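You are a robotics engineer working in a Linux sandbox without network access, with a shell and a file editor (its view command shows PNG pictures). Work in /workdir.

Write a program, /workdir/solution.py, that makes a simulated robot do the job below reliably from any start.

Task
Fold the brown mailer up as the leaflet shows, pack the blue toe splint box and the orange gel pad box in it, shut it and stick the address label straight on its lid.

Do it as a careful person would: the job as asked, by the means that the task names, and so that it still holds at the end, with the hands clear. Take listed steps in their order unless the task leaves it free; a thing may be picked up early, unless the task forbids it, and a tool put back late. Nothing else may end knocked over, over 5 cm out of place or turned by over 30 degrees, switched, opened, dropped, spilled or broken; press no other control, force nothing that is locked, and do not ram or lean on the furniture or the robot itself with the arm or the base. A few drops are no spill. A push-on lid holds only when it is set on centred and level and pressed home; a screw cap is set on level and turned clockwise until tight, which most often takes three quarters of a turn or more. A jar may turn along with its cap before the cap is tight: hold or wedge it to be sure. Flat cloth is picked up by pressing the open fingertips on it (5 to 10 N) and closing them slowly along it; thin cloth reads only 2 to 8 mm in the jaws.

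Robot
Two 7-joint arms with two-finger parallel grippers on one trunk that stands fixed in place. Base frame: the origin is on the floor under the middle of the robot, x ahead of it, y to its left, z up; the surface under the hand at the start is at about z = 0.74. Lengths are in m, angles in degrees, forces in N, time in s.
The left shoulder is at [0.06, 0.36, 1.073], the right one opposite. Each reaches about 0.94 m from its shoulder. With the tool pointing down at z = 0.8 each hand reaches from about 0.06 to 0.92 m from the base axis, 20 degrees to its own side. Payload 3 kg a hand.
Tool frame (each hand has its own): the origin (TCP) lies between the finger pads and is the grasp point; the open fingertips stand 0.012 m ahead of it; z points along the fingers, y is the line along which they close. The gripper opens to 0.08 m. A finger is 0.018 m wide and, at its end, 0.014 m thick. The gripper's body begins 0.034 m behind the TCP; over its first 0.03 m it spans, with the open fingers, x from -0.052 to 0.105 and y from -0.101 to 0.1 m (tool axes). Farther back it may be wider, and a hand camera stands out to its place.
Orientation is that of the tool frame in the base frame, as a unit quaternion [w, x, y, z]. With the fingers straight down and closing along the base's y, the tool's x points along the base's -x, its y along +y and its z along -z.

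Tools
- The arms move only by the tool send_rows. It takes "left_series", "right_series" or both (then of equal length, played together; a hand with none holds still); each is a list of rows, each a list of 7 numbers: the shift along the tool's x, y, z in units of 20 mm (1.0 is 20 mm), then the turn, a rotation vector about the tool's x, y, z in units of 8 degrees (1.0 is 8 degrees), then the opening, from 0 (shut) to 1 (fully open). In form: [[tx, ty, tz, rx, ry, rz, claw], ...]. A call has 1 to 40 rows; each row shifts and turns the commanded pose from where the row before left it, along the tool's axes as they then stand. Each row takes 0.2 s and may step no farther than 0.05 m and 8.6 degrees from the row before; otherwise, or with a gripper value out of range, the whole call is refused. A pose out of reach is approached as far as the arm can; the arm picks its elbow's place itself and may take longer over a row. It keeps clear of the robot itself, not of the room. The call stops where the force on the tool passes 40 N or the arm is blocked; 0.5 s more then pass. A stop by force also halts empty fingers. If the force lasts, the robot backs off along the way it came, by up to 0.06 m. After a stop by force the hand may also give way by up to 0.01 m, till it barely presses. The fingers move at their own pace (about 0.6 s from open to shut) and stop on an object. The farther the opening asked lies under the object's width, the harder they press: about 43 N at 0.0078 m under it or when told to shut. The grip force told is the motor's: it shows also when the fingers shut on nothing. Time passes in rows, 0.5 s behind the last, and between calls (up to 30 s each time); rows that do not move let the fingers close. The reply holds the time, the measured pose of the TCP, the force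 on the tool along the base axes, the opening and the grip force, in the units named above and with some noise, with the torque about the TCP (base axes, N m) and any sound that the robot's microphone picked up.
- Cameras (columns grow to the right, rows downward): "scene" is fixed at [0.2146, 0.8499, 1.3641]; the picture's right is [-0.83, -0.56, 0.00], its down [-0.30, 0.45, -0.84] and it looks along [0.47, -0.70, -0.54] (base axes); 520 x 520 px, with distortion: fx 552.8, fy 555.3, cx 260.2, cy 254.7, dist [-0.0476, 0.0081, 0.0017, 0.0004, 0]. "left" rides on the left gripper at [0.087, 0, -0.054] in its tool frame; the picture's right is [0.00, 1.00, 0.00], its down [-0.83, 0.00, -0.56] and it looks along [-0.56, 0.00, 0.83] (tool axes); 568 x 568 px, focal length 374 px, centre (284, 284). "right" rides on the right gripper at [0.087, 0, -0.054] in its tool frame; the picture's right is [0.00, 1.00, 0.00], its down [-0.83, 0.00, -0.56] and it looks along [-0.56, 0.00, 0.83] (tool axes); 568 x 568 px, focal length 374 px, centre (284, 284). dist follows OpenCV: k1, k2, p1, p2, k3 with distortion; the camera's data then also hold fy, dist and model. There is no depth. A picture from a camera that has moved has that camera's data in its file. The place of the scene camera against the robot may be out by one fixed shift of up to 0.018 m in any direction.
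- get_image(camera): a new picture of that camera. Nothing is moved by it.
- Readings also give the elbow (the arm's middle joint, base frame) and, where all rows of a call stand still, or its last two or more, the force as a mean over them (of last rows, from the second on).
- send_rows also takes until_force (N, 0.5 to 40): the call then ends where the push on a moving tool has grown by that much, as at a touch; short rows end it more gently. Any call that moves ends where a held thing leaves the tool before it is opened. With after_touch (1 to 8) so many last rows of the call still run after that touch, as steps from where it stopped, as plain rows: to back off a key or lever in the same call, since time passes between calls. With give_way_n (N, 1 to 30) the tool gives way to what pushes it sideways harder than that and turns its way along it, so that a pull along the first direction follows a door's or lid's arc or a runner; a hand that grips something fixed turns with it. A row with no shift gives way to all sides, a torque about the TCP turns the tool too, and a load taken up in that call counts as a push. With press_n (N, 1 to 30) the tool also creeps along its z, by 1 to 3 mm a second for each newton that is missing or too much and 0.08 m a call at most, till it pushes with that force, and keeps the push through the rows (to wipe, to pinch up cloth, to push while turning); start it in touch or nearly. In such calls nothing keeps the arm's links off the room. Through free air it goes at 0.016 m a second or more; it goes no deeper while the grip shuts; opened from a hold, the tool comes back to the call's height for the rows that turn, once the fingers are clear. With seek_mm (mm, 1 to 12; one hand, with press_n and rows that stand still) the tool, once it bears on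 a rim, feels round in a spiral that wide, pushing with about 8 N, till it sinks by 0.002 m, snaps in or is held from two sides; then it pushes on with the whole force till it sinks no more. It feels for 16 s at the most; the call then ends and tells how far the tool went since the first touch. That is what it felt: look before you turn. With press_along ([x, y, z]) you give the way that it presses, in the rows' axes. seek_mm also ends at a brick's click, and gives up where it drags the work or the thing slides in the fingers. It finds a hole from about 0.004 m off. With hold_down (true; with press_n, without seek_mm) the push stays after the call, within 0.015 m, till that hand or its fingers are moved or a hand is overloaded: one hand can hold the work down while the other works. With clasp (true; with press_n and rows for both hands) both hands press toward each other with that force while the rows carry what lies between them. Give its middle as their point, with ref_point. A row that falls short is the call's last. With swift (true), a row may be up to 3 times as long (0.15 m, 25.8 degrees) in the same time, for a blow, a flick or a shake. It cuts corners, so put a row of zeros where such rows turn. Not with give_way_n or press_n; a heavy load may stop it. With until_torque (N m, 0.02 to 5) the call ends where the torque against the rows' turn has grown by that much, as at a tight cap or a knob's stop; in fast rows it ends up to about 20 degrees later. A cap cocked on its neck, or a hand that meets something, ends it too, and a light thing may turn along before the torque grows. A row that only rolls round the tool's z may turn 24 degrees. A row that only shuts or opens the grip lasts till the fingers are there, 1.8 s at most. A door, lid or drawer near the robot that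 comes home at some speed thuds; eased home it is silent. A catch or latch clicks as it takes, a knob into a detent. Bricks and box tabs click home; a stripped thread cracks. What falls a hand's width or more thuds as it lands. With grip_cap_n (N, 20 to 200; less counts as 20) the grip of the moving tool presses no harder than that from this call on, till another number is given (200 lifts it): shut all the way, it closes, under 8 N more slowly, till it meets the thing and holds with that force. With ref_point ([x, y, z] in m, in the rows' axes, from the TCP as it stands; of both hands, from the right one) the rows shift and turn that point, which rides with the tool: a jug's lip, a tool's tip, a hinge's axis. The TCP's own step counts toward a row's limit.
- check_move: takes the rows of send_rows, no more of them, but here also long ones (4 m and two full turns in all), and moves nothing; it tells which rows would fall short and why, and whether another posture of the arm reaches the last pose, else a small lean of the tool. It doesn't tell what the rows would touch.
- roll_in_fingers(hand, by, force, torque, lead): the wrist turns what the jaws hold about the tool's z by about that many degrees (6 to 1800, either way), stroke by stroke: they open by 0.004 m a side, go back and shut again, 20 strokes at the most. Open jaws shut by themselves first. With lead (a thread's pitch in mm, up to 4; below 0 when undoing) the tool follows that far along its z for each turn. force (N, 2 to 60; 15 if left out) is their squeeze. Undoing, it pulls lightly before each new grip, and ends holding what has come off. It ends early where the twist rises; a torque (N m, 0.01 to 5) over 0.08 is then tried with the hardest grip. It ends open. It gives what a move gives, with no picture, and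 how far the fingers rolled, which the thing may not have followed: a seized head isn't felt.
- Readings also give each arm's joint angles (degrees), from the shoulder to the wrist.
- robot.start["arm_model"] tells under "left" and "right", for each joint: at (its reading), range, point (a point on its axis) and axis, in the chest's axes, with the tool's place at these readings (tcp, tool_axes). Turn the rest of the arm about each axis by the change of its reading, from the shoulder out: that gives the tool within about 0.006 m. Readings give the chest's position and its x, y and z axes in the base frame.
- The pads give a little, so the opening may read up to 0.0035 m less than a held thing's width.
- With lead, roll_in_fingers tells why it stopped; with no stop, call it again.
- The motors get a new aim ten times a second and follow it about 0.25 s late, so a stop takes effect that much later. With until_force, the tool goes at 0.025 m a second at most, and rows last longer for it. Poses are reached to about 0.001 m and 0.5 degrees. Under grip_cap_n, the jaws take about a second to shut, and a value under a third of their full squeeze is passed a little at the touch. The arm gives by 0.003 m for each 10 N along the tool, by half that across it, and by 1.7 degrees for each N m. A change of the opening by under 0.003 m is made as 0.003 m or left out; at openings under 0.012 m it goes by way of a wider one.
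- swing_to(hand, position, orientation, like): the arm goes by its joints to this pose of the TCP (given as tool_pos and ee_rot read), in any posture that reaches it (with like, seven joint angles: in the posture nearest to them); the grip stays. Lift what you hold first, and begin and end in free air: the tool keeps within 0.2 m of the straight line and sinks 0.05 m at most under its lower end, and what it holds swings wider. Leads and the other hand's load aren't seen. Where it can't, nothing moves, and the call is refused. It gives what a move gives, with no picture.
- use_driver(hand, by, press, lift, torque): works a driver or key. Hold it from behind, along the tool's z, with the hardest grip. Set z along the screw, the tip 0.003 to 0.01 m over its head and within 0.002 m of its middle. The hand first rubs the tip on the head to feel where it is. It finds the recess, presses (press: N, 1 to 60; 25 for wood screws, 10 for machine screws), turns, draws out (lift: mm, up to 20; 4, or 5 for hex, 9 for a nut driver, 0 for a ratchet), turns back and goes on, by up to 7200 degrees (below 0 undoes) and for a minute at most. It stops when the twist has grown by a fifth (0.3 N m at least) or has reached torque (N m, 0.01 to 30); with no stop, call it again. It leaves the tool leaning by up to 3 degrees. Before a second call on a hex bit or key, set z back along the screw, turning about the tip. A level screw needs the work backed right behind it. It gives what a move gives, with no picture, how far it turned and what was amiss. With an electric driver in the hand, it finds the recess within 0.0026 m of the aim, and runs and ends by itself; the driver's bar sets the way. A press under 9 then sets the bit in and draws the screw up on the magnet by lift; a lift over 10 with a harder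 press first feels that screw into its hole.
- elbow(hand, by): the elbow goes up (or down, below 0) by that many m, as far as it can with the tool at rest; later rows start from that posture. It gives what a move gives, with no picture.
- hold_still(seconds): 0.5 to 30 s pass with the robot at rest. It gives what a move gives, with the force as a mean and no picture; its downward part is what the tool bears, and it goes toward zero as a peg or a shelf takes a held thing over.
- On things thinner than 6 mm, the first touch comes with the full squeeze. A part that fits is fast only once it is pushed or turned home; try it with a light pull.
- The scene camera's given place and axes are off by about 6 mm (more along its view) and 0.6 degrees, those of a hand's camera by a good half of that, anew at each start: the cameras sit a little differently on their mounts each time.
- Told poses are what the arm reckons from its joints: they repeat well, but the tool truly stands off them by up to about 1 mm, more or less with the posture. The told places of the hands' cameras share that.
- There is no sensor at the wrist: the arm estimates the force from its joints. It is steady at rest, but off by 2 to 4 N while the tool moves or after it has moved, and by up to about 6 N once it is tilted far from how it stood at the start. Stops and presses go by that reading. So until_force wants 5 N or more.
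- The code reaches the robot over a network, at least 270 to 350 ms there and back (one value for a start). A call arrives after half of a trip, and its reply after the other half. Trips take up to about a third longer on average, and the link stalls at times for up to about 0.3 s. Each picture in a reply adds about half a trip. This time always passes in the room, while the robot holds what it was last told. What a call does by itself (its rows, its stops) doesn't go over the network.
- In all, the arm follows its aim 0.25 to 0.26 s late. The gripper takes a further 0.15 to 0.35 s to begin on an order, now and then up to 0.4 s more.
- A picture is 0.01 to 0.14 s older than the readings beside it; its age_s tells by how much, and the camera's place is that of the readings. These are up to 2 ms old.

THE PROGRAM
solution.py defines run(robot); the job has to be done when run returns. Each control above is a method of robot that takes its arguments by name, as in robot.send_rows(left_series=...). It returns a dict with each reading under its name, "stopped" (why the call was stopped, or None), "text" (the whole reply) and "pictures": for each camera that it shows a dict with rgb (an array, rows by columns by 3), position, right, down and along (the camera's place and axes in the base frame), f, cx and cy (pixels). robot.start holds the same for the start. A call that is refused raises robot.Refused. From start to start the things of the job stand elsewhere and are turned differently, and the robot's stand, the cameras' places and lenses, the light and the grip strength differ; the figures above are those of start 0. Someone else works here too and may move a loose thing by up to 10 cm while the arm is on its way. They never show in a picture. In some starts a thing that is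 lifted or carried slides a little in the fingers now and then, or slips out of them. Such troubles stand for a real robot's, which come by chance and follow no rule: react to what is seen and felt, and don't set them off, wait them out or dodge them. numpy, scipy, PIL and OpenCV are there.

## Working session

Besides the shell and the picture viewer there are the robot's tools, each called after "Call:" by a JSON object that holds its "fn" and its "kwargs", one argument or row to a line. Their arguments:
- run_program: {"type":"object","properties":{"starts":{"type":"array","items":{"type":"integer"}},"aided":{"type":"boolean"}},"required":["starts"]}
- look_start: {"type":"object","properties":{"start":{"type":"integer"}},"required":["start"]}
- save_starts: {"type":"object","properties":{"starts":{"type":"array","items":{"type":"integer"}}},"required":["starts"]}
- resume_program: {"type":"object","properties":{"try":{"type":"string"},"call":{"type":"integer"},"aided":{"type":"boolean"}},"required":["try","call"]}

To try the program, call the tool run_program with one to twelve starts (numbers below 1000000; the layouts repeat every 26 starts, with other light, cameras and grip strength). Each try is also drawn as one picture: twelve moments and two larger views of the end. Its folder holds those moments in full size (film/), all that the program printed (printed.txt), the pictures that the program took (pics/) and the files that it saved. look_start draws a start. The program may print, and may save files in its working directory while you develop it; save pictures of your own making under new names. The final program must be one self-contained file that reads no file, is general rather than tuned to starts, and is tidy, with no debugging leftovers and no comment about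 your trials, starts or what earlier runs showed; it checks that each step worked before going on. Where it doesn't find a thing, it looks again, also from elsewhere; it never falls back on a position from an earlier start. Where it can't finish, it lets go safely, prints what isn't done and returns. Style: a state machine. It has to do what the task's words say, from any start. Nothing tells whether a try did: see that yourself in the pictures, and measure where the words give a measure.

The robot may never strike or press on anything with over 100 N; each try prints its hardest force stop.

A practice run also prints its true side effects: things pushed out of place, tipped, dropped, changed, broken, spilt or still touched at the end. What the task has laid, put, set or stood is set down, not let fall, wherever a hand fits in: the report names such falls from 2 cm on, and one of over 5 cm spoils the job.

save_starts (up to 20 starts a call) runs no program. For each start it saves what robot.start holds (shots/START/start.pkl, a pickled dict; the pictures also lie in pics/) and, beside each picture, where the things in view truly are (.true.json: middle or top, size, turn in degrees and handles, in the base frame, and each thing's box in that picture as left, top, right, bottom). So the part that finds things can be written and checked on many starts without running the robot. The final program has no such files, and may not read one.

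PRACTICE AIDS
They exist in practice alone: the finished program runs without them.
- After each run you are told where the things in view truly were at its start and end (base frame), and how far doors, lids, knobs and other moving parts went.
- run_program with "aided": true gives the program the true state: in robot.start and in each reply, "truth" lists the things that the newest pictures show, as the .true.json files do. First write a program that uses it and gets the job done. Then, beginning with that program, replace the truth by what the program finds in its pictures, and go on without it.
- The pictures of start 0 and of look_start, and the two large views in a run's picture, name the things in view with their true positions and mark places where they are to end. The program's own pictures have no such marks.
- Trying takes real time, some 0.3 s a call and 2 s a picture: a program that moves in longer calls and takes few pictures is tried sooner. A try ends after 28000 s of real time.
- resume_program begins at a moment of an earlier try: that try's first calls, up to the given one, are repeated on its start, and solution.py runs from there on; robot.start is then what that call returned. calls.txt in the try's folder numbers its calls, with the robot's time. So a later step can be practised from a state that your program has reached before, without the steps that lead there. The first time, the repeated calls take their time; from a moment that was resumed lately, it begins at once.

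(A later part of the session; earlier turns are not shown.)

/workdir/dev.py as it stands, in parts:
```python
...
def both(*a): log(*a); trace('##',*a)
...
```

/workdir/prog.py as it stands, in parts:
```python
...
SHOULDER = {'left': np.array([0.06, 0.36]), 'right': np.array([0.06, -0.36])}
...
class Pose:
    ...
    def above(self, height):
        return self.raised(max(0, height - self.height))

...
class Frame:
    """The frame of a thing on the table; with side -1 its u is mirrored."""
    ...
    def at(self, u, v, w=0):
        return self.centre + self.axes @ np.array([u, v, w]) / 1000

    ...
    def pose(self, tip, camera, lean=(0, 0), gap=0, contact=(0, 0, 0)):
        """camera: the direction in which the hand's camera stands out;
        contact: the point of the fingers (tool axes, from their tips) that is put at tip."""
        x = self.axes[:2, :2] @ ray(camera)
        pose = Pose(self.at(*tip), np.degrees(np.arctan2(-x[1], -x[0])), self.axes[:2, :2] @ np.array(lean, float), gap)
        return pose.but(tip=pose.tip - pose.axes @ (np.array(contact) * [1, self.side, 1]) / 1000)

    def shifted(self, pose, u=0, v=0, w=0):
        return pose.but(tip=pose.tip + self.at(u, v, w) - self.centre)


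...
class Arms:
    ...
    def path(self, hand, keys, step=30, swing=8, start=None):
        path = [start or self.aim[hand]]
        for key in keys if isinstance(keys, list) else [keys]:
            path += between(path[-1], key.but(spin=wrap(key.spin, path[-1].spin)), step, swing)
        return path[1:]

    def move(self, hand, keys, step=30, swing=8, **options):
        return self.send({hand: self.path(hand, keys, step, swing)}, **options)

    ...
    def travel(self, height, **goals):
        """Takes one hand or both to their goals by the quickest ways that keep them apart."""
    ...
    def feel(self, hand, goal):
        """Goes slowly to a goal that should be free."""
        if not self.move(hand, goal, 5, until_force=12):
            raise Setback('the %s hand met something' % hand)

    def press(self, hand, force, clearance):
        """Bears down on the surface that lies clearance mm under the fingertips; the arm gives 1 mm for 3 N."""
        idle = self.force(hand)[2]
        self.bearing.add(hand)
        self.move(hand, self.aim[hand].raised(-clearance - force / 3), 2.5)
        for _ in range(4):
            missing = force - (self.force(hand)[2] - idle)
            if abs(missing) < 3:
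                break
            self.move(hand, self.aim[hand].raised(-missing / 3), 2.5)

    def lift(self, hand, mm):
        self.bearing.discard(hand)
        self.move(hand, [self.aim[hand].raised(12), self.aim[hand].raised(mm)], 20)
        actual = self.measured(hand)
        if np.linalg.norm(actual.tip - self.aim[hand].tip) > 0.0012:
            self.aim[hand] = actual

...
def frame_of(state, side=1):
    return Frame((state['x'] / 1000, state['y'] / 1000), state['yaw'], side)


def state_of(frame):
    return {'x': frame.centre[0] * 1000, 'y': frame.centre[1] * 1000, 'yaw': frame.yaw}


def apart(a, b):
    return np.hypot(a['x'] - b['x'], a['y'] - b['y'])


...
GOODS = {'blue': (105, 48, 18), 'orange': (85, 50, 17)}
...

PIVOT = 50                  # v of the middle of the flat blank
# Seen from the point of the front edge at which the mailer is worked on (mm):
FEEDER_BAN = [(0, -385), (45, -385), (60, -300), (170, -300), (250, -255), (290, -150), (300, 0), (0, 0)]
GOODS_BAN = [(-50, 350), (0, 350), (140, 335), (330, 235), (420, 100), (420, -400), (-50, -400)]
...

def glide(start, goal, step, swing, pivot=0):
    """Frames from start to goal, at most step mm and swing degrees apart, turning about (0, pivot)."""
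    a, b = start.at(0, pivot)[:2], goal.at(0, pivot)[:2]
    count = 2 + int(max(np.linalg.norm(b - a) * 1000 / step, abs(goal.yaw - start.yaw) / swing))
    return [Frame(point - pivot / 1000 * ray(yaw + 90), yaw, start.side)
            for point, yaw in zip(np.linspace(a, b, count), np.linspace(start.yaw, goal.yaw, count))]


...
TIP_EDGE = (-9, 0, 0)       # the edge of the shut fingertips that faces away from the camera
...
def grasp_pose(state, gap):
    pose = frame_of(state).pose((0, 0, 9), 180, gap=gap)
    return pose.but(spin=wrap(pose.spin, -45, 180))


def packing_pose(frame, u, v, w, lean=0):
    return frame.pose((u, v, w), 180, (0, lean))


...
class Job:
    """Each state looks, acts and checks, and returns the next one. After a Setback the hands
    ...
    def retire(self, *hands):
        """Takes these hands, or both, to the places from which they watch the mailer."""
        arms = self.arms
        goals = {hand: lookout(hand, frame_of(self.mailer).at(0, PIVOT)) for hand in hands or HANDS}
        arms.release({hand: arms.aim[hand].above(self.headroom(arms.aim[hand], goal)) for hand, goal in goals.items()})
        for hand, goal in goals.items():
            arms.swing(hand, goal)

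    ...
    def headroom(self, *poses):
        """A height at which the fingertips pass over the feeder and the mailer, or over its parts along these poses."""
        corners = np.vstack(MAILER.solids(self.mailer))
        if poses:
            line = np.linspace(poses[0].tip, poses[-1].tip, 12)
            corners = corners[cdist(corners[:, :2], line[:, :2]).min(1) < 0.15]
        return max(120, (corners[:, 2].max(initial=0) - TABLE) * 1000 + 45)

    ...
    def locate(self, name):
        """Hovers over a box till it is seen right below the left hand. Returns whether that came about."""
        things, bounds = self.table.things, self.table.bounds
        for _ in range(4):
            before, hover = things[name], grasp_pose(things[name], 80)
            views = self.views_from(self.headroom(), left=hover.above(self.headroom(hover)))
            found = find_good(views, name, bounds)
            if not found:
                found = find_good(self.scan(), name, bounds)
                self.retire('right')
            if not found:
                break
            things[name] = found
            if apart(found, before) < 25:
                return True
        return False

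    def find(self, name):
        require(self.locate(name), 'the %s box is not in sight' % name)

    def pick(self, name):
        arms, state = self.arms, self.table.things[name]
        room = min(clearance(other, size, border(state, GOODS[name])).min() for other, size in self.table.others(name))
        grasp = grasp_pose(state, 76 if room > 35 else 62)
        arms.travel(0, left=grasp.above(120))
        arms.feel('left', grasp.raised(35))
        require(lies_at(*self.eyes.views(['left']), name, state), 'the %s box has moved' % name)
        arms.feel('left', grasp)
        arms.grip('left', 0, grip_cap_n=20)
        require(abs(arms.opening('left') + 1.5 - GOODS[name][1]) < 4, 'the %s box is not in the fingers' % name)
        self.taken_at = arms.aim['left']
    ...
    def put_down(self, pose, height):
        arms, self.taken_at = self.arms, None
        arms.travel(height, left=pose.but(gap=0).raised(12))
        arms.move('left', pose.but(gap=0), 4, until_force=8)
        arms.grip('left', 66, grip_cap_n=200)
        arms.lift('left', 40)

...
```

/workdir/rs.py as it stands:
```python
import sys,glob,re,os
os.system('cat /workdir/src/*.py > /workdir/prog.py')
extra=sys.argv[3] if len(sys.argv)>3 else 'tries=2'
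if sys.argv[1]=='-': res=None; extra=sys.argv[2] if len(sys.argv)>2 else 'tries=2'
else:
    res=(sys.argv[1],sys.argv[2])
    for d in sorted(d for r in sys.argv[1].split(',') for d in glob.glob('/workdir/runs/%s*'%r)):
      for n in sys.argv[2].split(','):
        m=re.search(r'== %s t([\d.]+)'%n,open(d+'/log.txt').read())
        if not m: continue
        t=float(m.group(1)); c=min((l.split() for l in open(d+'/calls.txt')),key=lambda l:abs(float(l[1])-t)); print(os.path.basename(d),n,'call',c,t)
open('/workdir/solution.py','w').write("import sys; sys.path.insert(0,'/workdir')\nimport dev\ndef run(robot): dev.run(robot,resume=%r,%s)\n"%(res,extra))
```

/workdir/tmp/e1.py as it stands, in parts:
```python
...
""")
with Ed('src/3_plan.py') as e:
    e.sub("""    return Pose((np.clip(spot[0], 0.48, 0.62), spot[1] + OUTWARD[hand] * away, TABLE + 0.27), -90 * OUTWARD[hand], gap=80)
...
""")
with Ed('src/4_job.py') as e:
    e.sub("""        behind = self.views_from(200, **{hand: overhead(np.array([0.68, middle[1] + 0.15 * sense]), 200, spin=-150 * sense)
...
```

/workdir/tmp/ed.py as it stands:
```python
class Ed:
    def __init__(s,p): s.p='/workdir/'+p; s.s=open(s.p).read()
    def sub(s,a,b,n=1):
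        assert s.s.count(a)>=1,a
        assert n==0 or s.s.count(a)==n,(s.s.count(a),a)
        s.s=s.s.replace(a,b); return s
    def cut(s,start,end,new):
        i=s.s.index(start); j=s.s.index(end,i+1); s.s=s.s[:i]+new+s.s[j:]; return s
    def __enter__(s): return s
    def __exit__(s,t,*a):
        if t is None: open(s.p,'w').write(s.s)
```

```bash
cd /workdir && python3 - <<'E'
import sys; sys.path.insert(0,'tmp')
from ed import Ed
with Ed('src/3_plan.py') as e:
    e.sub('''PIVOT = 50                  # v of the middle of the flat blank
''','''PIVOT = 50                  # v of the middle of the flat blank
REACH = 780                 # how far from its shoulder an upright hand can work (mm)
''')
    e.sub('''def glide(start, goal''','''def line_to(state):
    """A frame at a thing, with u pointing away from the left shoulder, and how far (mm) it lies out of reach."""
    centre = frame_of(state).centre
    ahead, aside = (centre[:2] - SHOULDER['left']) * 1000
    return Frame(centre, np.degrees(np.arctan2(aside, ahead))), np.hypot(ahead, aside) - REACH


def glide(start, goal''')
    e.sub('''def packing_pose(''','''def hover_pose(state):
    """The open hand over a box, or as near it as the arm gets."""
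    line, excess = line_to(state)
    return line.pose((-excess - 20, 0, 9), 180, gap=80) if excess > 0 else grasp_pose(state, 80)


def packing_pose(''')
with Ed('src/4_job.py') as e:
    e.sub('''        for _ in range(4):
            before, hover = things[name], grasp_pose(things[name], 80)
''','''        for _ in range(6):
            before, hover = things[name], hover_pose(things[name])
''')
    e.sub('''            if apart(found, before) < 25:
                return True
        return False
''','''            if apart(found, before) < 25:
                if line_to(found)[1] <= 0:
                    return True
                self.draw_near(name)
        return False

    def draw_near(self, name):
        """Draws a box into reach with the shut fingers pressed on its top; they get farther when they lean."""
        arms, (line, excess) = self.arms, line_to(self.table.things[name])
        touch = line.pose((-12, 0, GOODS[name][2] + 6), 0, (-26, 0), 0, TIP_EDGE)
        arms.travel(self.headroom(), left=touch.above(70))
        arms.feel('left', touch)
        arms.press('left', 10, 6)
        arms.move('left', line.shifted(arms.aim['left'], u=-excess - 25), 6)
        arms.lift('left', 40)
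        self.table.things[name].update(state_of(Frame(line.at(-excess - 25, 0), self.table.things[name]['yaw'])))
''')
E
python3 rs.py - "tries=4,until='WINGS'"; python3 -c "import prog"; awk 'length>120' prog.py
```

```text
(no output)
```

Call:
{"fn": "run_program", "kwargs": {
  "starts": [5013,16]
}}

```text
start 5013: the program ran to its end; ended at 51 s after 29 calls; force stops 0; side effects: none; picture: runs/095_start5013/film.png
truly, at the start (base frame, m): brown mailer middle [0.655, 0.093, 0.741], turned 46.0 degrees; blue toe splint box middle [0.625, 0.429, 0.749], turned 152.0 degrees; brown mailer inside top [0.652, 0.096, 0.743], turned 46.0 degrees; orange gel pad box middle [0.778, 0.336, 0.748], turned 172.0 degrees; address label middle [0.716, -0.289, 0.815], turned -118.0 degrees; brown mailer right lid wing middle [0.605, 0.289, 0.741], turned to 0.0 degrees (shut 90.0, open 0.0); brown mailer tuck flap middle [0.474, 0.271, 0.741], turned to -0.0 degrees (shut 90.0, open 0.0); brown mailer right back ear middle [0.675, 0.235, 0.741], turned to 0.0 degrees (shut 90.0, open 0.0); brown mailer lid middle [0.532, 0.214, 0.741], turned to -0.0 degrees (shut 90.0, open 0.0); brown mailer left front ear middle [0.636, -0.049, 0.741], turned to -0.0 degrees (shut 90.0, open 0.0); brown mailer left inner wall middle [0.521, -0.043, 0.741], turned to 0.0 degrees (shut 90.0, open 0.0); brown mailer left wall top middle [0.544, -0.02, 0.741], turned to 0.0 degrees (shut 90.0, open 0.0); brown mailer left outer wall middle [0.568, 0.004, 0.741], turned to -0.0 degrees (shut 90.0, open 0.0); brown mailer back wall middle [0.593, 0.154, 0.741], turned to -0.0 degrees (shut 90.0, open 0.0); brown mailer right wall top middle [0.766, 0.205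, 0.741], turned to 0.0 degrees (shut 90.0, open 0.0); brown mailer right outer wall middle [0.742, 0.181, 0.741], turned to -0.0 degrees (shut 90.0, open 0.0)
truly, at the end (base frame, m): brown mailer middle [0.655, 0.093, 0.741], turned 46.0 degrees; blue toe splint box middle [0.625, 0.429, 0.749], turned 152.0 degrees; brown mailer inside top [0.652, 0.096, 0.743], turned 46.0 degrees; orange gel pad box middle [0.776, 0.365, 0.748], turned 172.0 degrees; address label middle [0.716, -0.289, 0.815], turned -118.0 degrees; brown mailer right inner wall middle [0.789, 0.229, 0.741], turned to 0.0 degrees (shut 90.0, open 0.0); brown mailer right wall top middle [0.766, 0.205, 0.741], turned to 0.0 degrees (shut 90.0, open 0.0); brown mailer right back ear middle [0.675, 0.235, 0.741], turned to 0.0 degrees (shut 90.0, open 0.0); brown mailer left front ear middle [0.636, -0.049, 0.741], turned to -0.0 degrees (shut 90.0, open 0.0); brown mailer front wall middle [0.717, 0.032, 0.741], turned to 0.0 degrees (shut 90.0, open 0.0); brown mailer right outer wall middle [0.742, 0.181, 0.741], turned to -0.0 degrees (shut 90.0, open 0.0); brown mailer right lid wing middle [0.605, 0.289, 0.741], turned to 0.0 degrees (shut 90.0, open 0.0); brown mailer left outer wall middle [0.568, 0.004, 0.741], turned to -0.0 degrees (shut 90.0, open 0.0); brown mailer left wall top middle [0.544, -0.02, 0.741], turned to 0.0 degrees (shut 90.0, open 0.0); brown mailer left inner wall middle [0.521, -0.043, 0.741], turned to 0.0 degrees (shut 90.0, open 0.0); brown mailer right front ear middle [0.797, 0.115, 0.741], turned to -0.0 degrees (shut 90.0, open 0.0)
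truly, parts that move: brown mailer right lid wing turns from 90 (shut) to 0 (open) degrees: 0 at the start, 0 to 0 on the way, 0 at the end; brown mailer tuck flap turns from 90 (shut) to 0 (open) degrees: -0 at the start, -0 to -0 on the way, -0 at the end; brown mailer right back ear turns from 90 (shut) to 0 (open) degrees: 0 at the start, 0 to 0 on the way, 0 at the end; brown mailer lid turns from 90 (shut) to 0 (open) degrees: -0 at the start, -0 to -0 on the way, -0 at the end; brown mailer left front ear turns from 90 (shut) to 0 (open) degrees: -0 at the start, -0 to -0 on the way, -0 at the end; brown mailer left inner wall turns from 90 (shut) to 0 (open) degrees: 0 at the start, 0 to 0 on the way, 0 at the end; brown mailer left wall top turns from 90 (shut) to 0 (open) degrees: 0 at the start, 0 to 0 on the way, 0 at the end; brown mailer left outer wall turns from 90 (shut) to 0 (open) degrees: -0 at the start, -0 to -0 on the way, -0 at the end

start 16: the program ran to its end; ended at 133 s after 72 calls; force stops 0; side effects: none; picture: runs/095_start16/film.png
truly, at the start (base frame, m): brown mailer middle [0.646, 0.073, 0.741], turned 65.0 degrees; blue toe splint box middle [0.656, 0.367, 0.749], turned -115.0 degrees; brown mailer inside top [0.643, 0.074, 0.743], turned 65.0 degrees; orange gel pad box middle [0.847, 0.303, 0.748], turned 87.0 degrees; address label middle [0.787, -0.297, 0.815], turned -81.0 degrees; brown mailer right lid wing middle [0.534, 0.241, 0.741], turned to 0.0 degrees (shut 90.0, open 0.0); brown mailer left front ear middle [0.675, -0.068, 0.741], turned to -0.0 degrees (shut 90.0, open 0.0); brown mailer left inner wall middle [0.566, -0.1, 0.741], turned to 0.0 degrees (shut 90.0, open 0.0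); brown mailer left wall top middle [0.58, -0.07, 0.741], turned to 0.0 degrees (shut 90.0, open 0.0); brown mailer left outer wall middle [0.594, -0.04, 0.741], turned to -0.0 degrees (shut 90.0, open 0.0); brown mailer right back ear middle [0.617, 0.213, 0.741], turned to 0.0 degrees (shut 90.0, open 0.0); brown mailer tuck flap middle [0.416, 0.18, 0.741], turned to -0.0 degrees (shut 90.0, open 0.0); label feeder middle [0.829, -0.291, 0.777], turned -81.0 degrees; brown mailer lid middle [0.49, 0.146, 0.741], turned to -0.0 degrees (shut 90.0, open 0.0); brown mailer front wall middle [0.725, 0.036, 0.741], turned to 0.0 degrees (shut 90.0, open 0.0); brown mailer left back ear middle [0.52, 0.005, 0.741], turned to 0.0 degrees (shut 90.0, open 0.0)
truly, at the end (base frame, m): brown mailer middle [0.646, 0.073, 0.741], turned 65.0 degrees; blue toe splint box middle [0.707, 0.463, 0.749], turned 0.0 degrees; brown mailer inside top [0.643, 0.074, 0.743], turned 65.0 degrees; orange gel pad box middle [0.565, 0.503, 0.748], turned 88.0 degrees; address label middle [0.787, -0.297, 0.815], turned -81.0 degrees; brown mailer left inner wall middle [0.566, -0.1, 0.741], turned to 0.0 degrees (shut 90.0, open 0.0); brown mailer left wall top middle [0.58, -0.07, 0.741], turned to 0.0 degrees (shut 90.0, open 0.0); brown mailer left outer wall middle [0.594, -0.04, 0.741], turned to -0.0 degrees (shut 90.0, open 0.0); brown mailer right lid wing middle [0.534, 0.241, 0.741], turned to 0.0 degrees (shut 90.0, open 0.0); brown mailer left front ear middle [0.675, -0.068, 0.741], turned to -0.0 degrees (shut 90.0, open 0.0); brown mailer left back ear middle [0.52, 0.005, 0.741], turned to 0.0 degrees (shut 90.0, open 0.0); brown mailer right back ear middle [0.617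, 0.213, 0.741], turned to 0.0 degrees (shut 90.0, open 0.0); brown mailer right inner wall middle [0.727, 0.246, 0.741], turned to 0.0 degrees (shut 90.0, open 0.0); brown mailer front wall middle [0.725, 0.036, 0.741], turned to 0.0 degrees (shut 90.0, open 0.0); brown mailer right wall top middle [0.713, 0.216, 0.741], turned to 0.0 degrees (shut 90.0, open 0.0); brown mailer left lid wing middle [0.445, 0.051, 0.741], turned to -0.0 degrees (shut 90.0, open 0.0)
truly, parts that move: brown mailer right lid wing turns from 90 (shut) to 0 (open) degrees: 0 at the start, 0 to 0 on the way, 0 at the end; brown mailer left front ear turns from 90 (shut) to 0 (open) degrees: -0 at the start, -0 to -0 on the way, -0 at the end; brown mailer left inner wall turns from 90 (shut) to 0 (open) degrees: 0 at the start, 0 to 0 on the way, 0 at the end; brown mailer left wall top turns from 90 (shut) to 0 (open) degrees: 0 at the start, 0 to 0 on the way, 0 at the end; brown mailer left outer wall turns from 90 (shut) to 0 (open) degrees: -0 at the start, -0 to -0 on the way, -0 at the end; brown mailer right back ear turns from 90 (shut) to 0 (open) degrees: 0 at the start, 0 to 0 on the way, 0 at the end; brown mailer tuck flap turns from 90 (shut) to 0 (open) degrees: -0 at the start, -0 to -0 on the way, -0 at the end; brown mailer lid turns from 90 (shut) to 0 (open) degrees: -0 at the start, -0 to -0 on the way, -0 at the end
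Could not move the two boxes out of the way: the orange box slipped out of the fingers.
```

```bash
cd /workdir && for s in 5013 16; do cut -c1-150 runs/095_start$s/trace.txt | tail -n +9 | head -70; echo; done
```

```text
## == CLEAR t18.5 real 31 edge 0.401 left 0.700 lane 0.10
  24.6  L16 (219 256 120) F(-1 -0 1) g79.9 J-4,20,-3,123,2,36,-36
##   25 good l9 q0.95 0.0s blue (624 429 -27.3)
  27.1  L5 (260 84 120) F(-1 1 -3) g79.9 J5,43,-4,85,4,53,-8
##   27 good l10 q1.00 0.0s orange (777 336 -7.2)
  29.6  L1 (259 82 120) F(-0 1 -1) g76.0
  33.6  L16 (259 82 43) F(-1 0 1) g76.0
  36.7  L8 (259 82 8) F(-2 1 3) g76.0
  39.0  L1 (259 82 8) F(-2 1 3) g48.8
  40.5  L2 (259 82 39) F(-2 1 0) g48.8
  42.0  L2 (279 103 39) F(-1 1 -1) g48.8
  43.1  L1 (279 103 21) F(-0 1 -1) g48.8
  44.9  L4 (279 103 9) F(-1 1 -1) g48.8
  46.5  L1 (278 103 9) F(-1 1 -0) g65.7
  48.0  L3 (279 103 48) F(-1 1 1) g65.7
  49.9  L4 (279 103 120) F(-2 1 -0) g79.7
##   50 good l12 q1.00 0.0s orange (775 365 -7.2)
## == WINGS t49.9 real 70 
## END t49.9 real 70 

## == CLEAR t18.4 real 30 edge 0.492 left 0.598 lane 0.10
  22.1  L5 (272 115 120) F(-1 1 -1) g79.9 J-11,24,10,117,-7,39,-111
##   22 good l9 q0.84 0.0s blue (654 366 64.9)
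  24.3  L1 (269 115 120) F(1 1 -1) g75.9
  28.3  L16 (269 115 44) F(1 1 0) g75.9
  31.3  L8 (269 115 9) F(1 2 0) g75.9 J-9,38,8,115,-11,27,-108
  33.8  L1 (269 115 9) F(1 2 0) g46.2
  35.1  L2 (269 115 39) F(1 1 -1) g46.2
  39.0  L15 (379 108 39) F(-0 1 -2) g46.2 J3,42,-13,102,14,38,-18
  40.0  L1 (380 108 21) F(0 2 -0) g46.2
  41.7  L4 (380 108 9) F(0 2 -1) g46.2
  43.2  L1 (380 108 9) F(-0 2 -1) g66.4
  44.7  L3 (379 109 48) F(1 2 -1) g66.4
  46.7  L4 (380 109 119) F(0 1 -0) g79.9
##   47 good l11 q0.84 0.0s blue (707 462 0.3)
  49.1  L5 (284 -59 120) F(2 1 -1) g79.9 J12,53,-11,68,10,60,-4
##   49 good l12 q0.91 0.0s orange (847 304 86.3)
  56.0  L26 (293 -82 69) F(0 1 -0) g0.0 J-10,53,15,87,-30,17,-160
  58.6  L9 (293 -82 27) F(2 2 -0) g0.0
  60.3  L4 (293 -83 20) F(2 2 4) g0.0
  61.3  L1 (293 -82 20) F(0 4 7) g0.0
  63.3  L6 (282 -51 20) F(2 -1 6) g0.0
  64.8  L3 (281 -50 56) F(3 3 -0) g0.0
  68.5  L14 (281 -54 120) F(1 1 0) g79.9 J0,51,5,71,-5,58,-87
##   68 good l13 q0.92 0.0s orange (812 306 -92.7)
  70.7  L1 (281 -54 120) F(1 1 0) g75.9
  74.8  L16 (281 -54 44) F(1 1 0) g75.9
  77.8  L8 (281 -54 8) F(-0 1 -1) g75.9
  80.1  L1 (281 -54 8) F(-0 1 -1) g48.6
  81.4  L2 (281 -54 39) F(-0 2 -2) g48.6
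  83.1  L16 (303 35 39) F(0 2 -0) g44.8 J-4,45,4,94,-4,40,-91
##   83 TEXT stopped in row 5 (left hand): the held thing left the tool; the commanded pose is now the measured one
  86.3  L12 (357 252 39) F(-0 1 -0) g0.0 J-20,26,4,131,-4,22,-106
## 86 PRINT Could not move the two boxes out of the way: the orange box slipped out of the fingers.
  87.8  L1 (357 252 39) F(-0 1 0) g30.0
  89.8  L6 (357 252 99) F(1 1 -2) g30.0
  91.9  L6 (356 253 200) F(0 2 -0) g30.0 J-21,6,6,131,-1,44,-108
## == CLEAR1 t91.9 real 121 
  93.9  L2 (356 253 200) F(0 2 -0) g79.9 R2 (-105 -86 200) F(-0 -2 -0) g79.9
  95.8  L0 (199 142 270) F(1 2 -1) g79.9 J-10,2,15,124,-1,54,-85
  98.0  R0 (-199 -43 270) F(1 -1 1) g79.9 J22,10,1,113,-0,57,-66
##   98 track l15,r16 q0.99 0.2s (646 74 65.2) 
 102.5  L12 (378 110 119) F(1 1 -0) g79.9 J-8,32,-1,103,1,45,-9
##   102 good l17 q0.82 0.0s blue (707 462 0.3)
 106.5  L12 (282 -53 119) F(0 1 0) g79.9 J-7,52,16,71,-15,60,-82
##   106 good l18 q0.61 0.0s orange (765 345 -91.8)
 108.4  L2 (297 7 119) F(-0 0 -1) g79.9 J-12,42,16,89,-14,52,-82
##   108 good l19 q0.82 0.0s orange (764 345 88.0)
 110.6  L1 (297 8 120) F(0 1 -1) g75.9
 114.7  L16 (297 8 44) F(1 1 -0) g75.9
 117.7  L8 (297 8 8) F(0 3 -1) g75.9
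 120.2  L1 (297 8 8) F(0 3 -0) g48.6
 121.5  L2 (297 8 39) F(0 1 -2) g48.6
 124.9  L13 (355 254 38) F(1 0 -1) g48.6 J-32,27,14,131,-16,24,-96
 126.0  L1 (356 254 21) F(3 1 -0) g48.6
 127.6  L4 (355 254 9) F(2 2 -1) g48.6
 129.1  L1 (355 254 9) F(2 2 -0) g65.6
 130.5  L3 (356 254 47) F(1 0 -2) g65.6
 132.7  L4 (356 252 121) F(1 2 -1) g79.7
##   133 good l21 q0.92 0.0s orange (564 501 88.5)
## == WINGS t132.7 real 173 
## END t132.7 real 173 
```

```bash
cd /workdir && cat > tmp/far.py <<'E'
def shove(self,name,side=0):
    arms=self.arms; self.find(name); before=dict(self.table.things[name]); line,excess=P.line_to(before)
    way=min(120,100-excess)
    touch=line.pose((-14,0,P.GOODS[name][2]+6),0,(-28,0),0,P.TIP_EDGE)
    arms.travel(self.headroom(),left=touch.above(70)); arms.feel('left',touch); arms.press('left',7,6)
    arms.move('left',line.shifted(arms.aim['left'],u=way,v=side),6); arms.lift('left',40)
    arms.move('left',line.shifted(arms.aim['left'],u=-100,w=60)); self.retire()
    both('shoved',excess+780,way)
clear=P.Job.clear; done=[]
def clear2(self):
    if not done:
        done.append(1); shove(self,'orange'); self.find('orange'); self.pick('orange'); self.put_down(self.taken_at,0)
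    return clear(self)
P.Job.clear=clear2
E
python3 rs.py - "tries=4,until='WINGS',setup='far'"
```

```text
(no output)
```

Call:
{"fn": "run_program", "kwargs": {
  "starts": [16,8,9,21],
  "aided": true
}}

```text
start 16: the program ran to its end; ended at 173 s after 84 calls; force stops 0; side effects: none; picture: runs/096_start16/film.png
truly, at the start (base frame, m): brown mailer middle [0.646, 0.073, 0.741], turned 65.0 degrees; blue toe splint box middle [0.656, 0.367, 0.749], turned -115.0 degrees; brown mailer inside top [0.643, 0.074, 0.743], turned 65.0 degrees; orange gel pad box middle [0.847, 0.303, 0.748], turned 87.0 degrees; address label middle [0.787, -0.297, 0.815], turned -81.0 degrees; brown mailer right lid wing middle [0.534, 0.241, 0.741], turned to 0.0 degrees (shut 90.0, open 0.0); brown mailer left front ear middle [0.675, -0.068, 0.741], turned to -0.0 degrees (shut 90.0, open 0.0); brown mailer left inner wall middle [0.566, -0.1, 0.741], turned to 0.0 degrees (shut 90.0, open 0.0); brown mailer left wall top middle [0.58, -0.07, 0.741], turned to 0.0 degrees (shut 90.0, open 0.0); brown mailer left outer wall middle [0.594, -0.04, 0.741], turned to -0.0 degrees (shut 90.0, open 0.0); brown mailer right back ear middle [0.617, 0.213, 0.741], turned to 0.0 degrees (shut 90.0, open 0.0); brown mailer tuck flap middle [0.416, 0.18, 0.741], turned to -0.0 degrees (shut 90.0, open 0.0); label feeder middle [0.829, -0.291, 0.777], turned -81.0 degrees; brown mailer lid middle [0.49, 0.146, 0.741], turned to -0.0 degrees (shut 90.0, open 0.0); brown mailer front wall middle [0.725, 0.036, 0.741], turned to 0.0 degrees (shut 90.0, open 0.0); brown mailer left back ear middle [0.52, 0.005, 0.741], turned to 0.0 degrees (shut 90.0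, open 0.0)
truly, at the end (base frame, m): brown mailer middle [0.646, 0.073, 0.741], turned 65.0 degrees; blue toe splint box middle [0.708, 0.465, 0.749], turned 0.0 degrees; brown mailer inside top [0.643, 0.074, 0.743], turned 65.0 degrees; orange gel pad box middle [0.568, 0.506, 0.748], turned 87.0 degrees; address label middle [0.787, -0.297, 0.815], turned -81.0 degrees; brown mailer left inner wall middle [0.566, -0.1, 0.741], turned to 0.0 degrees (shut 90.0, open 0.0); brown mailer left wall top middle [0.58, -0.07, 0.741], turned to 0.0 degrees (shut 90.0, open 0.0); brown mailer left outer wall middle [0.594, -0.04, 0.741], turned to -0.0 degrees (shut 90.0, open 0.0); brown mailer left front ear middle [0.675, -0.068, 0.741], turned to -0.0 degrees (shut 90.0, open 0.0); brown mailer right lid wing middle [0.534, 0.241, 0.741], turned to 0.0 degrees (shut 90.0, open 0.0); brown mailer left back ear middle [0.52, 0.005, 0.741], turned to 0.0 degrees (shut 90.0, open 0.0); brown mailer right back ear middle [0.617, 0.213, 0.741], turned to 0.0 degrees (shut 90.0, open 0.0); brown mailer right inner wall middle [0.727, 0.246, 0.741], turned to 0.0 degrees (shut 90.0, open 0.0); brown mailer front wall middle [0.725, 0.036, 0.741], turned to 0.0 degrees (shut 90.0, open 0.0); brown mailer right wall top middle [0.713, 0.216, 0.741], turned to 0.0 degrees (shut 90.0, open 0.0); brown mailer left lid wing middle [0.445, 0.051, 0.741], turned to -0.0 degrees (shut 90.0, open 0.0)
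truly, parts that move: brown mailer right lid wing turns from 90 (shut) to 0 (open) degrees: 0 at the start, 0 to 0 on the way, 0 at the end; brown mailer left front ear turns from 90 (shut) to 0 (open) degrees: -0 at the start, -0 to -0 on the way, -0 at the end; brown mailer left inner wall turns from 90 (shut) to 0 (open) degrees: 0 at the start, 0 to 0 on the way, 0 at the end; brown mailer left wall top turns from 90 (shut) to 0 (open) degrees: 0 at the start, 0 to 0 on the way, 0 at the end; brown mailer left outer wall turns from 90 (shut) to 0 (open) degrees: -0 at the start, -0 to -0 on the way, -0 at the end; brown mailer right back ear turns from 90 (shut) to 0 (open) degrees: 0 at the start, 0 to 0 on the way, 0 at the end; brown mailer tuck flap turns from 90 (shut) to 0 (open) degrees: -0 at the start, -0 to -0 on the way, -0 at the end; brown mailer lid turns from 90 (shut) to 0 (open) degrees: -0 at the start, -0 to -0 on the way, -0 at the end

start 8: the program ran to its end; ended at 157 s after 83 calls; force stops 0; side effects: none; picture: runs/096_start8/film.png
truly, at the start (base frame, m): brown mailer middle [0.62, 0.112, 0.741], turned -167.0 degrees; blue toe splint box middle [0.563, 0.429, 0.749], turned 107.0 degrees; brown mailer inside top [0.621, 0.108, 0.743], turned -167.0 degrees; orange gel pad box middle [0.801, 0.289, 0.748], turned 56.0 degrees; address label middle [0.601, -0.273, 0.815], turned -103.0 degrees; label feeder middle [0.643, -0.282, 0.777], turned -103.0 degrees; brown mailer right lid wing middle [0.556, -0.08, 0.741], turned to 0.0 degrees (shut 90.0, open 0.0); brown mailer tuck flap middle [0.676, -0.136, 0.741], turned to -0.0 degrees (shut 90.0, open 0.0); brown mailer right front ear middle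 [0.489, 0.17, 0.741], turned to -0.0 degrees (shut 90.0, open 0.0); brown mailer front wall middle [0.601, 0.197, 0.741], turned to 0.0 degrees (shut 90.0, open 0.0); brown mailer lid middle [0.658, -0.056, 0.741], turned to -0.0 degrees (shut 90.0, open 0.0); brown mailer right back ear middle [0.527, 0.003, 0.741], turned to 0.0 degrees (shut 90.0, open 0.0); brown mailer back wall middle [0.639, 0.027, 0.741], turned to -0.0 degrees (shut 90.0, open 0.0); brown mailer left lid wing middle [0.76, -0.034, 0.741], turned to 0.0 degrees (shut 90.0, open 0.0); brown mailer left front ear middle [0.713, 0.221, 0.741], turned to -0.0 degrees (shut 90.0, open 0.0); brown mailer right outer wall middle [0.499, 0.085, 0.741], turned to -0.0 degrees (shut 90.0, open 0.0)
truly, at the end (base frame, m): brown mailer middle [0.62, 0.112, 0.741], turned -167.0 degrees; blue toe splint box middle [0.537, 0.506, 0.749], turned 107.0 degrees; brown mailer inside top [0.621, 0.108, 0.743], turned -167.0 degrees; orange gel pad box middle [0.763, 0.411, 0.748], turned 56.0 degrees; address label middle [0.601, -0.273, 0.815], turned -103.0 degrees; brown mailer left front ear middle [0.713, 0.221, 0.741], turned to -0.0 degrees (shut 90.0, open 0.0); label feeder middle [0.643, -0.282, 0.777], turned -103.0 degrees; brown mailer tuck flap middle [0.676, -0.136, 0.741], turned to -0.0 degrees (shut 90.0, open 0.0); brown mailer left inner wall middle [0.806, 0.154, 0.741], turned to 0.0 degrees (shut 90.0, open 0.0); brown mailer left wall top middle [0.774, 0.147, 0.741], turned to 0.0 degrees (shut 90.0, open 0.0); brown mailer right lid wing middle [0.556, -0.08, 0.741], turned to 0.0 degrees (shut 90.0, open 0.0); brown mailer front wall middle [0.601, 0.197, 0.741], turned to 0.0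 degrees (shut 90.0, open 0.0); brown mailer lid middle [0.658, -0.056, 0.741], turned to -0.0 degrees (shut 90.0, open 0.0); brown mailer left outer wall middle [0.741, 0.139, 0.741], turned to -0.0 degrees (shut 90.0, open 0.0); brown mailer back wall middle [0.639, 0.027, 0.741], turned to -0.0 degrees (shut 90.0, open 0.0); brown mailer right back ear middle [0.527, 0.003, 0.741], turned to 0.0 degrees (shut 90.0, open 0.0)
truly, parts that move: brown mailer right lid wing turns from 90 (shut) to 0 (open) degrees: 0 at the start, 0 to 0 on the way, 0 at the end; brown mailer tuck flap turns from 90 (shut) to 0 (open) degrees: -0 at the start, -0 to -0 on the way, -0 at the end; brown mailer right front ear turns from 90 (shut) to 0 (open) degrees: -0 at the start, -0 to -0 on the way, -0 at the end; brown mailer front wall turns from 90 (shut) to 0 (open) degrees: 0 at the start, 0 to 0 on the way, 0 at the end; brown mailer lid turns from 90 (shut) to 0 (open) degrees: -0 at the start, -0 to -0 on the way, -0 at the end; brown mailer right back ear turns from 90 (shut) to 0 (open) degrees: 0 at the start, 0 to 0 on the way, 0 at the end; brown mailer back wall turns from 90 (shut) to 0 (open) degrees: -0 at the start, -0 to -0 on the way, -0 at the end; brown mailer left lid wing turns from 90 (shut) to 0 (open) degrees: 0 at the start, 0 to 0 on the way, 0 at the end
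Could not move the two boxes out of the way: the blue box has moved.

start 9: the program ran to its end; ended at 134 s after 61 calls; force stops 0; side effects: none; picture: runs/096_start9/film.png
truly, at the start (base frame, m): brown mailer middle [0.536, 0.162, 0.741], turned -81.0 degrees; blue toe splint box middle [0.604, 0.457, 0.749], turned 46.0 degrees; brown mailer inside top [0.54, 0.163, 0.743], turned -81.0 degrees; orange gel pad box middle [0.804, 0.395, 0.748], turned 15.0 degrees; address label middle [0.719, -0.194, 0.815], turned -58.0 degrees; brown mailer left inner wall middle [0.507, 0.351, 0.741], turned to 0.0 degrees (shut 90.0, open 0.0); brown mailer left wall top middle [0.512, 0.318, 0.741], turned to 0.0 degrees (shut 90.0, open 0.0); brown mailer left outer wall middle [0.517, 0.285, 0.741], turned to -0.0 degrees (shut 90.0, open 0.0); brown mailer left back ear middle [0.603, 0.289, 0.741], turned to 0.0 degrees (shut 90.0, open 0.0); brown mailer left front ear middle [0.434, 0.263, 0.741], turned to -0.0 degrees (shut 90.0, open 0.0); brown mailer right inner wall middle [0.565, -0.027, 0.741], turned to 0.0 degrees (shut 90.0, open 0.0); brown mailer right wall top middle [0.56, 0.006, 0.741], turned to 0.0 degrees (shut 90.0, open 0.0); brown mailer right outer wall middle [0.555, 0.04, 0.741], turned to -0.0 degrees (shut 90.0, open 0.0); brown mailer right back ear middle [0.638, 0.062, 0.741], turned to 0.0 degrees (shut 90.0, open 0.0); brown mailer left lid wing middle [0.691, 0.292, 0.741], turned to 0.0 degrees (shut 90.0, open 0.0); label feeder middle [0.755, -0.172, 0.777], turned -58.0 degrees
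truly, at the end (base frame, m): brown mailer middle [0.536, 0.162, 0.741], turned -81.0 degrees; blue toe splint box middle [0.617, 0.459, 0.749], turned 180.0 degrees; brown mailer inside top [0.54, 0.163, 0.743], turned -81.0 degrees; orange gel pad box middle [0.811, 0.396, 0.748], turned 14.0 degrees; address label middle [0.719, -0.194, 0.815], turned -58.0 degrees; brown mailer left inner wall middle [0.507, 0.351, 0.741], turned to 0.0 degrees (shut 90.0, open 0.0); brown mailer left back ear middle [0.603, 0.289, 0.741], turned to 0.0 degrees (shut 90.0, open 0.0); brown mailer left wall top middle [0.512, 0.318, 0.741], turned to 0.0 degrees (shut 90.0, open 0.0); brown mailer left lid wing middle [0.691, 0.292, 0.741], turned to 0.0 degrees (shut 90.0, open 0.0); brown mailer left outer wall middle [0.517, 0.285, 0.741], turned to -0.0 degrees (shut 90.0, open 0.0); brown mailer right inner wall middle [0.565, -0.027, 0.741], turned to 0.0 degrees (shut 90.0, open 0.0); brown mailer right wall top middle [0.56, 0.006, 0.741], turned to 0.0 degrees (shut 90.0, open 0.0); brown mailer right outer wall middle [0.555, 0.04, 0.741], turned to -0.0 degrees (shut 90.0, open 0.0); brown mailer left front ear middle [0.434, 0.263, 0.741], turned to -0.0 degrees (shut 90.0, open 0.0); brown mailer right back ear middle [0.638, 0.062, 0.741], turned to 0.0 degrees (shut 90.0, open 0.0); brown mailer back wall middle [0.622, 0.176, 0.741], turned to -0.0 degrees (shut 90.0, open 0.0)
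truly, parts that move: brown mailer left inner wall turns from 90 (shut) to 0 (open) degrees: 0 at the start, 0 to 0 on the way, 0 at the end; brown mailer left wall top turns from 90 (shut) to 0 (open) degrees: 0 at the start, 0 to 0 on the way, 0 at the end; brown mailer left outer wall turns from 90 (shut) to 0 (open) degrees: -0 at the start, -0 to -0 on the way, -0 at the end; brown mailer left back ear turns from 90 (shut) to 0 (open) degrees: 0 at the start, 0 to 0 on the way, 0 at the end; brown mailer left front ear turns from 90 (shut) to 0 (open) degrees: -0 at the start, -0 to -0 on the way, -0 at the end; brown mailer right inner wall turns from 90 (shut) to 0 (open) degrees: 0 at the start, 0 to 0 on the way, 0 at the end; brown mailer right wall top turns from 90 (shut) to 0 (open) degrees: 0 at the start, 0 to 0 on the way, 0 at the end; brown mailer right outer wall turns from 90 (shut) to 0 (open) degrees: -0 at the start, -0 to -0 on the way, -0 at the end

start 21: the program ran to its end; ended at 99 s after 48 calls; force stops 0; side effects: none; picture: runs/096_start21/film.png
truly, at the start (base frame, m): brown mailer middle [0.655, 0.093, 0.741], turned 46.0 degrees; blue toe splint box middle [0.625, 0.429, 0.749], turned 152.0 degrees; brown mailer inside top [0.652, 0.096, 0.743], turned 46.0 degrees; orange gel pad box middle [0.778, 0.336, 0.748], turned 172.0 degrees; address label middle [0.716, -0.289, 0.815], turned -118.0 degrees; brown mailer right lid wing middle [0.605, 0.289, 0.741], turned to 0.0 degrees (shut 90.0, open 0.0); brown mailer left front ear middle [0.636, -0.049, 0.741], turned to -0.0 degrees (shut 90.0, open 0.0); brown mailer right back ear middle [0.675, 0.235, 0.741], turned to 0.0 degrees (shut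 90.0, open 0.0); brown mailer tuck flap middle [0.474, 0.271, 0.741], turned to -0.0 degrees (shut 90.0, open 0.0); brown mailer lid middle [0.532, 0.214, 0.741], turned to -0.0 degrees (shut 90.0, open 0.0); brown mailer left inner wall middle [0.521, -0.043, 0.741], turned to 0.0 degrees (shut 90.0, open 0.0); label feeder middle [0.754, -0.309, 0.777], turned -118.0 degrees; brown mailer left wall top middle [0.544, -0.02, 0.741], turned to 0.0 degrees (shut 90.0, open 0.0); brown mailer left outer wall middle [0.568, 0.004, 0.741], turned to -0.0 degrees (shut 90.0, open 0.0); brown mailer back wall middle [0.593, 0.154, 0.741], turned to -0.0 degrees (shut 90.0, open 0.0); brown mailer front wall middle [0.717, 0.032, 0.741], turned to 0.0 degrees (shut 90.0, open 0.0)
truly, at the end (base frame, m): brown mailer middle [0.655, 0.093, 0.741], turned 46.0 degrees; blue toe splint box middle [0.625, 0.429, 0.749], turned 152.0 degrees; brown mailer inside top [0.652, 0.096, 0.743], turned 46.0 degrees; orange gel pad box middle [0.815, 0.333, 0.748], turned 172.0 degrees; address label middle [0.716, -0.289, 0.815], turned -118.0 degrees; brown mailer right lid wing middle [0.605, 0.289, 0.741], turned to 0.0 degrees (shut 90.0, open 0.0); brown mailer right back ear middle [0.675, 0.235, 0.741], turned to 0.0 degrees (shut 90.0, open 0.0); brown mailer tuck flap middle [0.474, 0.271, 0.741], turned to -0.0 degrees (shut 90.0, open 0.0); brown mailer lid middle [0.532, 0.214, 0.741], turned to -0.0 degrees (shut 90.0, open 0.0); brown mailer left front ear middle [0.636, -0.049, 0.741], turned to -0.0 degrees (shut 90.0, open 0.0); brown mailer right inner wall middle [0.789, 0.229, 0.741], turned to 0.0 degrees (shut 90.0, open 0.0); brown mailer right wall top middle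 [0.766, 0.205, 0.741], turned to 0.0 degrees (shut 90.0, open 0.0); brown mailer left wall top middle [0.544, -0.02, 0.741], turned to 0.0 degrees (shut 90.0, open 0.0); brown mailer left outer wall middle [0.568, 0.004, 0.741], turned to -0.0 degrees (shut 90.0, open 0.0); brown mailer left inner wall middle [0.521, -0.043, 0.741], turned to 0.0 degrees (shut 90.0, open 0.0); brown mailer right outer wall middle [0.742, 0.181, 0.741], turned to -0.0 degrees (shut 90.0, open 0.0)
truly, parts that move: brown mailer right lid wing turns from 90 (shut) to 0 (open) degrees: 0 at the start, 0 to 0 on the way, 0 at the end; brown mailer left front ear turns from 90 (shut) to 0 (open) degrees: -0 at the start, -0 to -0 on the way, -0 at the end; brown mailer right back ear turns from 90 (shut) to 0 (open) degrees: 0 at the start, 0 to 0 on the way, 0 at the end; brown mailer tuck flap turns from 90 (shut) to 0 (open) degrees: -0 at the start, -0 to -0 on the way, -0 at the end; brown mailer lid turns from 90 (shut) to 0 (open) degrees: -0 at the start, -0 to -0 on the way, -0 at the end; brown mailer left inner wall turns from 90 (shut) to 0 (open) degrees: 0 at the start, 0 to 0 on the way, 0 at the end; brown mailer left wall top turns from 90 (shut) to 0 (open) degrees: 0 at the start, 0 to 0 on the way, 0 at the end; brown mailer left outer wall turns from 90 (shut) to 0 (open) degrees: -0 at the start, -0 to -0 on the way, -0 at the end
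```

```bash
cd /workdir && for s in 16 8 9 21; do echo "--- $s"; cut -c1-130 runs/096_start$s/trace.txt | sed -n '/shoved/,$p' | head -16; grep -E "PRINT|TEXT|good" runs/096_start$s/log.txt | cut -c1-140; done
```

```text
--- 16
## shoved 755.7095346336588 120
  71.2  L7 (279 -55 120) F(1 1 -1) g79.9 J4,51,1,71,-0,58,-88
##   71 good l11 q0.87 0.0s orange e(-1.4 -0.4 -0.4)
  75.0  L12 (281 -59 119) F(1 0 -0) g79.9 J13,53,-13,68,12,60,-6
##   75 good l12 q0.85 0.0s orange e(-2.0 -0.4 -2.1)
  81.6  L26 (321 -164 70) F(-0 2 -0) g0.0 J-4,72,16,49,-22,34,-172
  84.3  L9 (320 -164 26) F(2 2 -1) g0.0
  85.9  L4 (321 -164 20) F(2 3 3) g0.0
  86.9  L1 (321 -164 20) F(1 4 6) g0.0
  92.0  L21 (280 -53 20) F(2 -1 7) g0.0 J-5,54,8,93,-26,8,-161
  93.5  L3 (279 -51 55) F(2 3 0) g0.0
  97.2  L14 (280 -54 121) F(0 2 -0) g79.9 J4,50,1,71,-1,58,-91
##   97 good l13 q0.86 0.0s orange e(-1.3 -0.6 -0.0)
  99.4  L1 (280 -57 121) F(0 1 -0) g75.9
 103.5  L16 (281 -56 45) F(1 1 -1) g75.9
 106.5  L8 (281 -57 9) F(0 1 1) g75.9
  18 good l1,l3 q0.93/0.93 0.1s blue e(-0.4 0.8 -0.6)
  18 good l1,l3 q0.89/0.89 0.1s orange e(-2.9 1.3 -0.1)
  25 good l9 q0.83 0.0s orange e(-1.1 0.1 -1.6)
  44 good l10 q0.85 0.0s orange e(-1.3 -0.3 0.0)
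  71 good l11 q0.87 0.0s orange e(-1.4 -0.4 -0.4)
  75 good l12 q0.85 0.0s orange e(-2.0 -0.4 -2.1)
  97 good l13 q0.86 0.0s orange e(-1.3 -0.6 -0.0)
  119 good l15 q0.82 0.0s blue e(-1.3 -0.6 0.4)
  144 good l17 q0.83 0.0s blue e(0.6 -0.3 0.0)
  148 good l18 q0.92 0.0s orange e(-0.7 -1.1 0.0)
  173 good l20 q0.94 0.0s orange e(-1.7 -0.9 0.2)
--- 8
## shoved 744.6668971944873 120
  47.9  L6 (-216 -133 119) F(0 -1 -1) g79.6 J2,48,4,75,-4,57,-116
##   48 good l10 q 0.0s orange NONE
  53.4  L20 (113 -270 270) F(1 -1 -2) g79.6 J3,-24,-2,151,-1,53,2 R20 (234 268 270) F(-1 0 0) g79.9 J17,-18,5,146,2,52,20
  57.0  L8 (-29 -217 269) F(1 -1 -0) g79.6 J-2,2,5,124,-0,55,63 R8 (76 252 271) F(-0 1 -1) g79.9 J13,8,8,115,-2,56,82
##   57 good l11,r12,l13,r14 q0.89 0.0s orange e(-0.2 -0.7 1.2)
  62.6  R0 (59 263 270) F(-0 1 -1) g79.9 J19,11,1,112,-0,58,-70
  65.2  L9 (-231 -128 118) F(-1 -3 1) g79.6 J-2,53,11,68,-10,60,4
##   65 good l15 q0.85 0.0s orange e(-0.5 -0.2 -0.5)
  71.8  L26 (-326 -97 68) F(1 -1 -0) g0.0 J-12,73,32,55,-44,35,-162
  74.5  L9 (-325 -97 25) F(1 -1 0) g0.0
  76.1  L4 (-326 -97 21) F(5 -2 8) g0.0
  80.9  L19 (-224 -131 21) F(-2 0 7) g0.0 J-18,58,24,90,-58,16,-141
  82.4  L3 (-223 -131 56) F(1 -1 -0) g0.0
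  85.5  L11 (-226 -130 120) F(1 -1 0) g79.9 J-13,54,28,70,-26,61,-107
##   86 good l16 q0.95 0.0s orange e(-0.2 -0.1 0.4)
  18 good l1,l3 q0.79/0.80 0.1s blue e(-0.2 -1.1 0.5)
  18 good l1,l3 q0.90/0.90 0.1s orange e(-0.1 0.5 -0.5)
  22 good l9 q1.00 0.0s orange e(0.3 0.2 0.1)
  48 good l10 q 0.0s orange NONE
  57 good l11,r12,l13,r14 q0.89 0.0s orange e(-0.2 -0.7 1.2)
  65 good l15 q0.85 0.0s orange e(-0.5 -0.2 -0.5)
  86 good l16 q0.95 0.0s orange e(-0.2 -0.1 0.4)
  108 good l18 q0.93 0.0s blue e(-0.2 -0.2 0.4)
115 PRINT Could not move the two boxes out of the way: the blue box has moved.
  128 good l22 q1.00 0.0s blue e(-0.2 0.5 -0.6)
  130 good l23 q0.92 0.0s blue e(-0.2 -0.5 -0.2)
  133 good l24 q1.00 0.0s orange e(0.3 -0.1 0.5)
  156 good l26 q0.94 0.0s orange e(-0.1 0.1 0.4)
--- 9
## shoved 746.769722406216 120
  57.1  L14 (-191 300 118) F(-0 2 1) g80.1 J5,50,-11,74,10,58,7
##   57 good l10 q1.00 0.0s orange e(2.0 -0.2 -0.5)
  59.1  L2 (-188 313 118) F(1 1 0) g80.1
##   59 good l11 q0.89 0.0s orange e(2.1 -1.2 -1.5)
  65.8  L26 (-176 414 69) F(1 2 1) g0.0 J-14,70,20,56,-29,33,-167
  68.5  L9 (-177 414 25) F(1 1 1) g0.0
  70.2  L4 (-177 415 21) F(-0 -1 7) g0.0
  71.2  L1 (-177 415 21) F(-0 -2 9) g0.0
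  75.9  L19 (-188 304 21) F(1 2 8) g0.0 J-15,54,11,93,-34,9,-155
  77.3  L3 (-189 303 55) F(1 1 1) g0.0
  83.6  L27 (-188 308 120) F(1 2 1) g80.1 J6,51,-13,71,12,59,5
##   84 good l12 q1.00 0.0s orange e(2.0 -0.0 -0.5)
  85.8  L1 (-190 307 120) F(-0 2 2) g75.9
  89.8  L16 (-189 307 43) F(-1 1 2) g75.9
  92.9  L8 (-190 307 9) F(0 2 0) g75.9
  19 good l1,l3 q0.84/0.82 0.1s blue e(2.6 -0.9 -0.3)
  19 good l1,l3 q0.98/0.98 0.1s orange e(2.3 -1.3 -0.1)
  26 good l9 q1.00 0.0s orange e(1.9 0.5 -0.4)
  57 good l10 q1.00 0.0s orange e(2.0 -0.2 -0.5)
  59 good l11 q0.89 0.0s orange e(2.1 -1.2 -1.5)
  84 good l12 q1.00 0.0s orange e(2.0 -0.0 -0.5)
  108 good l14 q0.96 0.0s blue e(0.9 0.4 -0.2)
  133 good l16 q1.00 0.0s blue e(2.1 1.1 -0.3)
--- 21
## shoved 717.6654544899204 120
  52.8  L11 (259 82 120) F(-1 1 -1) g80.0 J8,43,-8,85,7,52,-9
##   53 good l10 q0.91 0.0s orange e(-0.9 0.4 -0.2)
  54.5  L2 (287 51 120) F(-3 1 1) g80.0 J7,52,-8,68,8,60,-4
##   54 good l11 q0.97 0.0s orange e(-0.7 0.5 0.6)
  61.1  L26 (336 -4 71) F(-3 2 -0) g0.0 J-12,63,19,69,-31,26,-164
  63.7  L9 (336 -4 27) F(-1 1 1) g0.0
  65.3  L4 (337 -4 21) F(0 1 3) g0.0
  66.5  L2 (337 -4 20) F(-1 3 9) g0.0
  70.2  L14 (282 57 20) F(1 -3 8) g0.0 J-10,54,11,92,-35,9,-155
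  71.6  L3 (281 58 55) F(-1 -0 -2) g0.0
  77.4  L25 (284 55 121) F(-1 1 0) g80.0 J9,51,-10,71,9,59,-10
##   77 good l12 q1.00 0.0s orange e(0.1 0.5 0.5)
  79.5  L1 (284 53 121) F(-1 1 -0) g75.7
  83.5  L16 (284 53 45) F(-1 0 2) g75.7
  86.4  L8 (283 53 9) F(-1 0 1) g75.7
  17 good l1,l3 q0.89/0.89 0.1s blue e(-0.4 -0.4 0.1)
  17 good l1,l3 q0.86/0.86 0.1s orange e(-0.5 1.3 0.2)
  23 good l9 q1.00 0.0s orange e(-0.7 0.2 0.7)
  53 good l10 q0.91 0.0s orange e(-0.9 0.4 -0.2)
  54 good l11 q0.97 0.0s orange e(-0.7 0.5 0.6)
  77 good l12 q1.00 0.0s orange e(0.1 0.5 0.5)
  98 good l14 q0.97 0.0s blue e(-0.3 -0.2 0.6)
```

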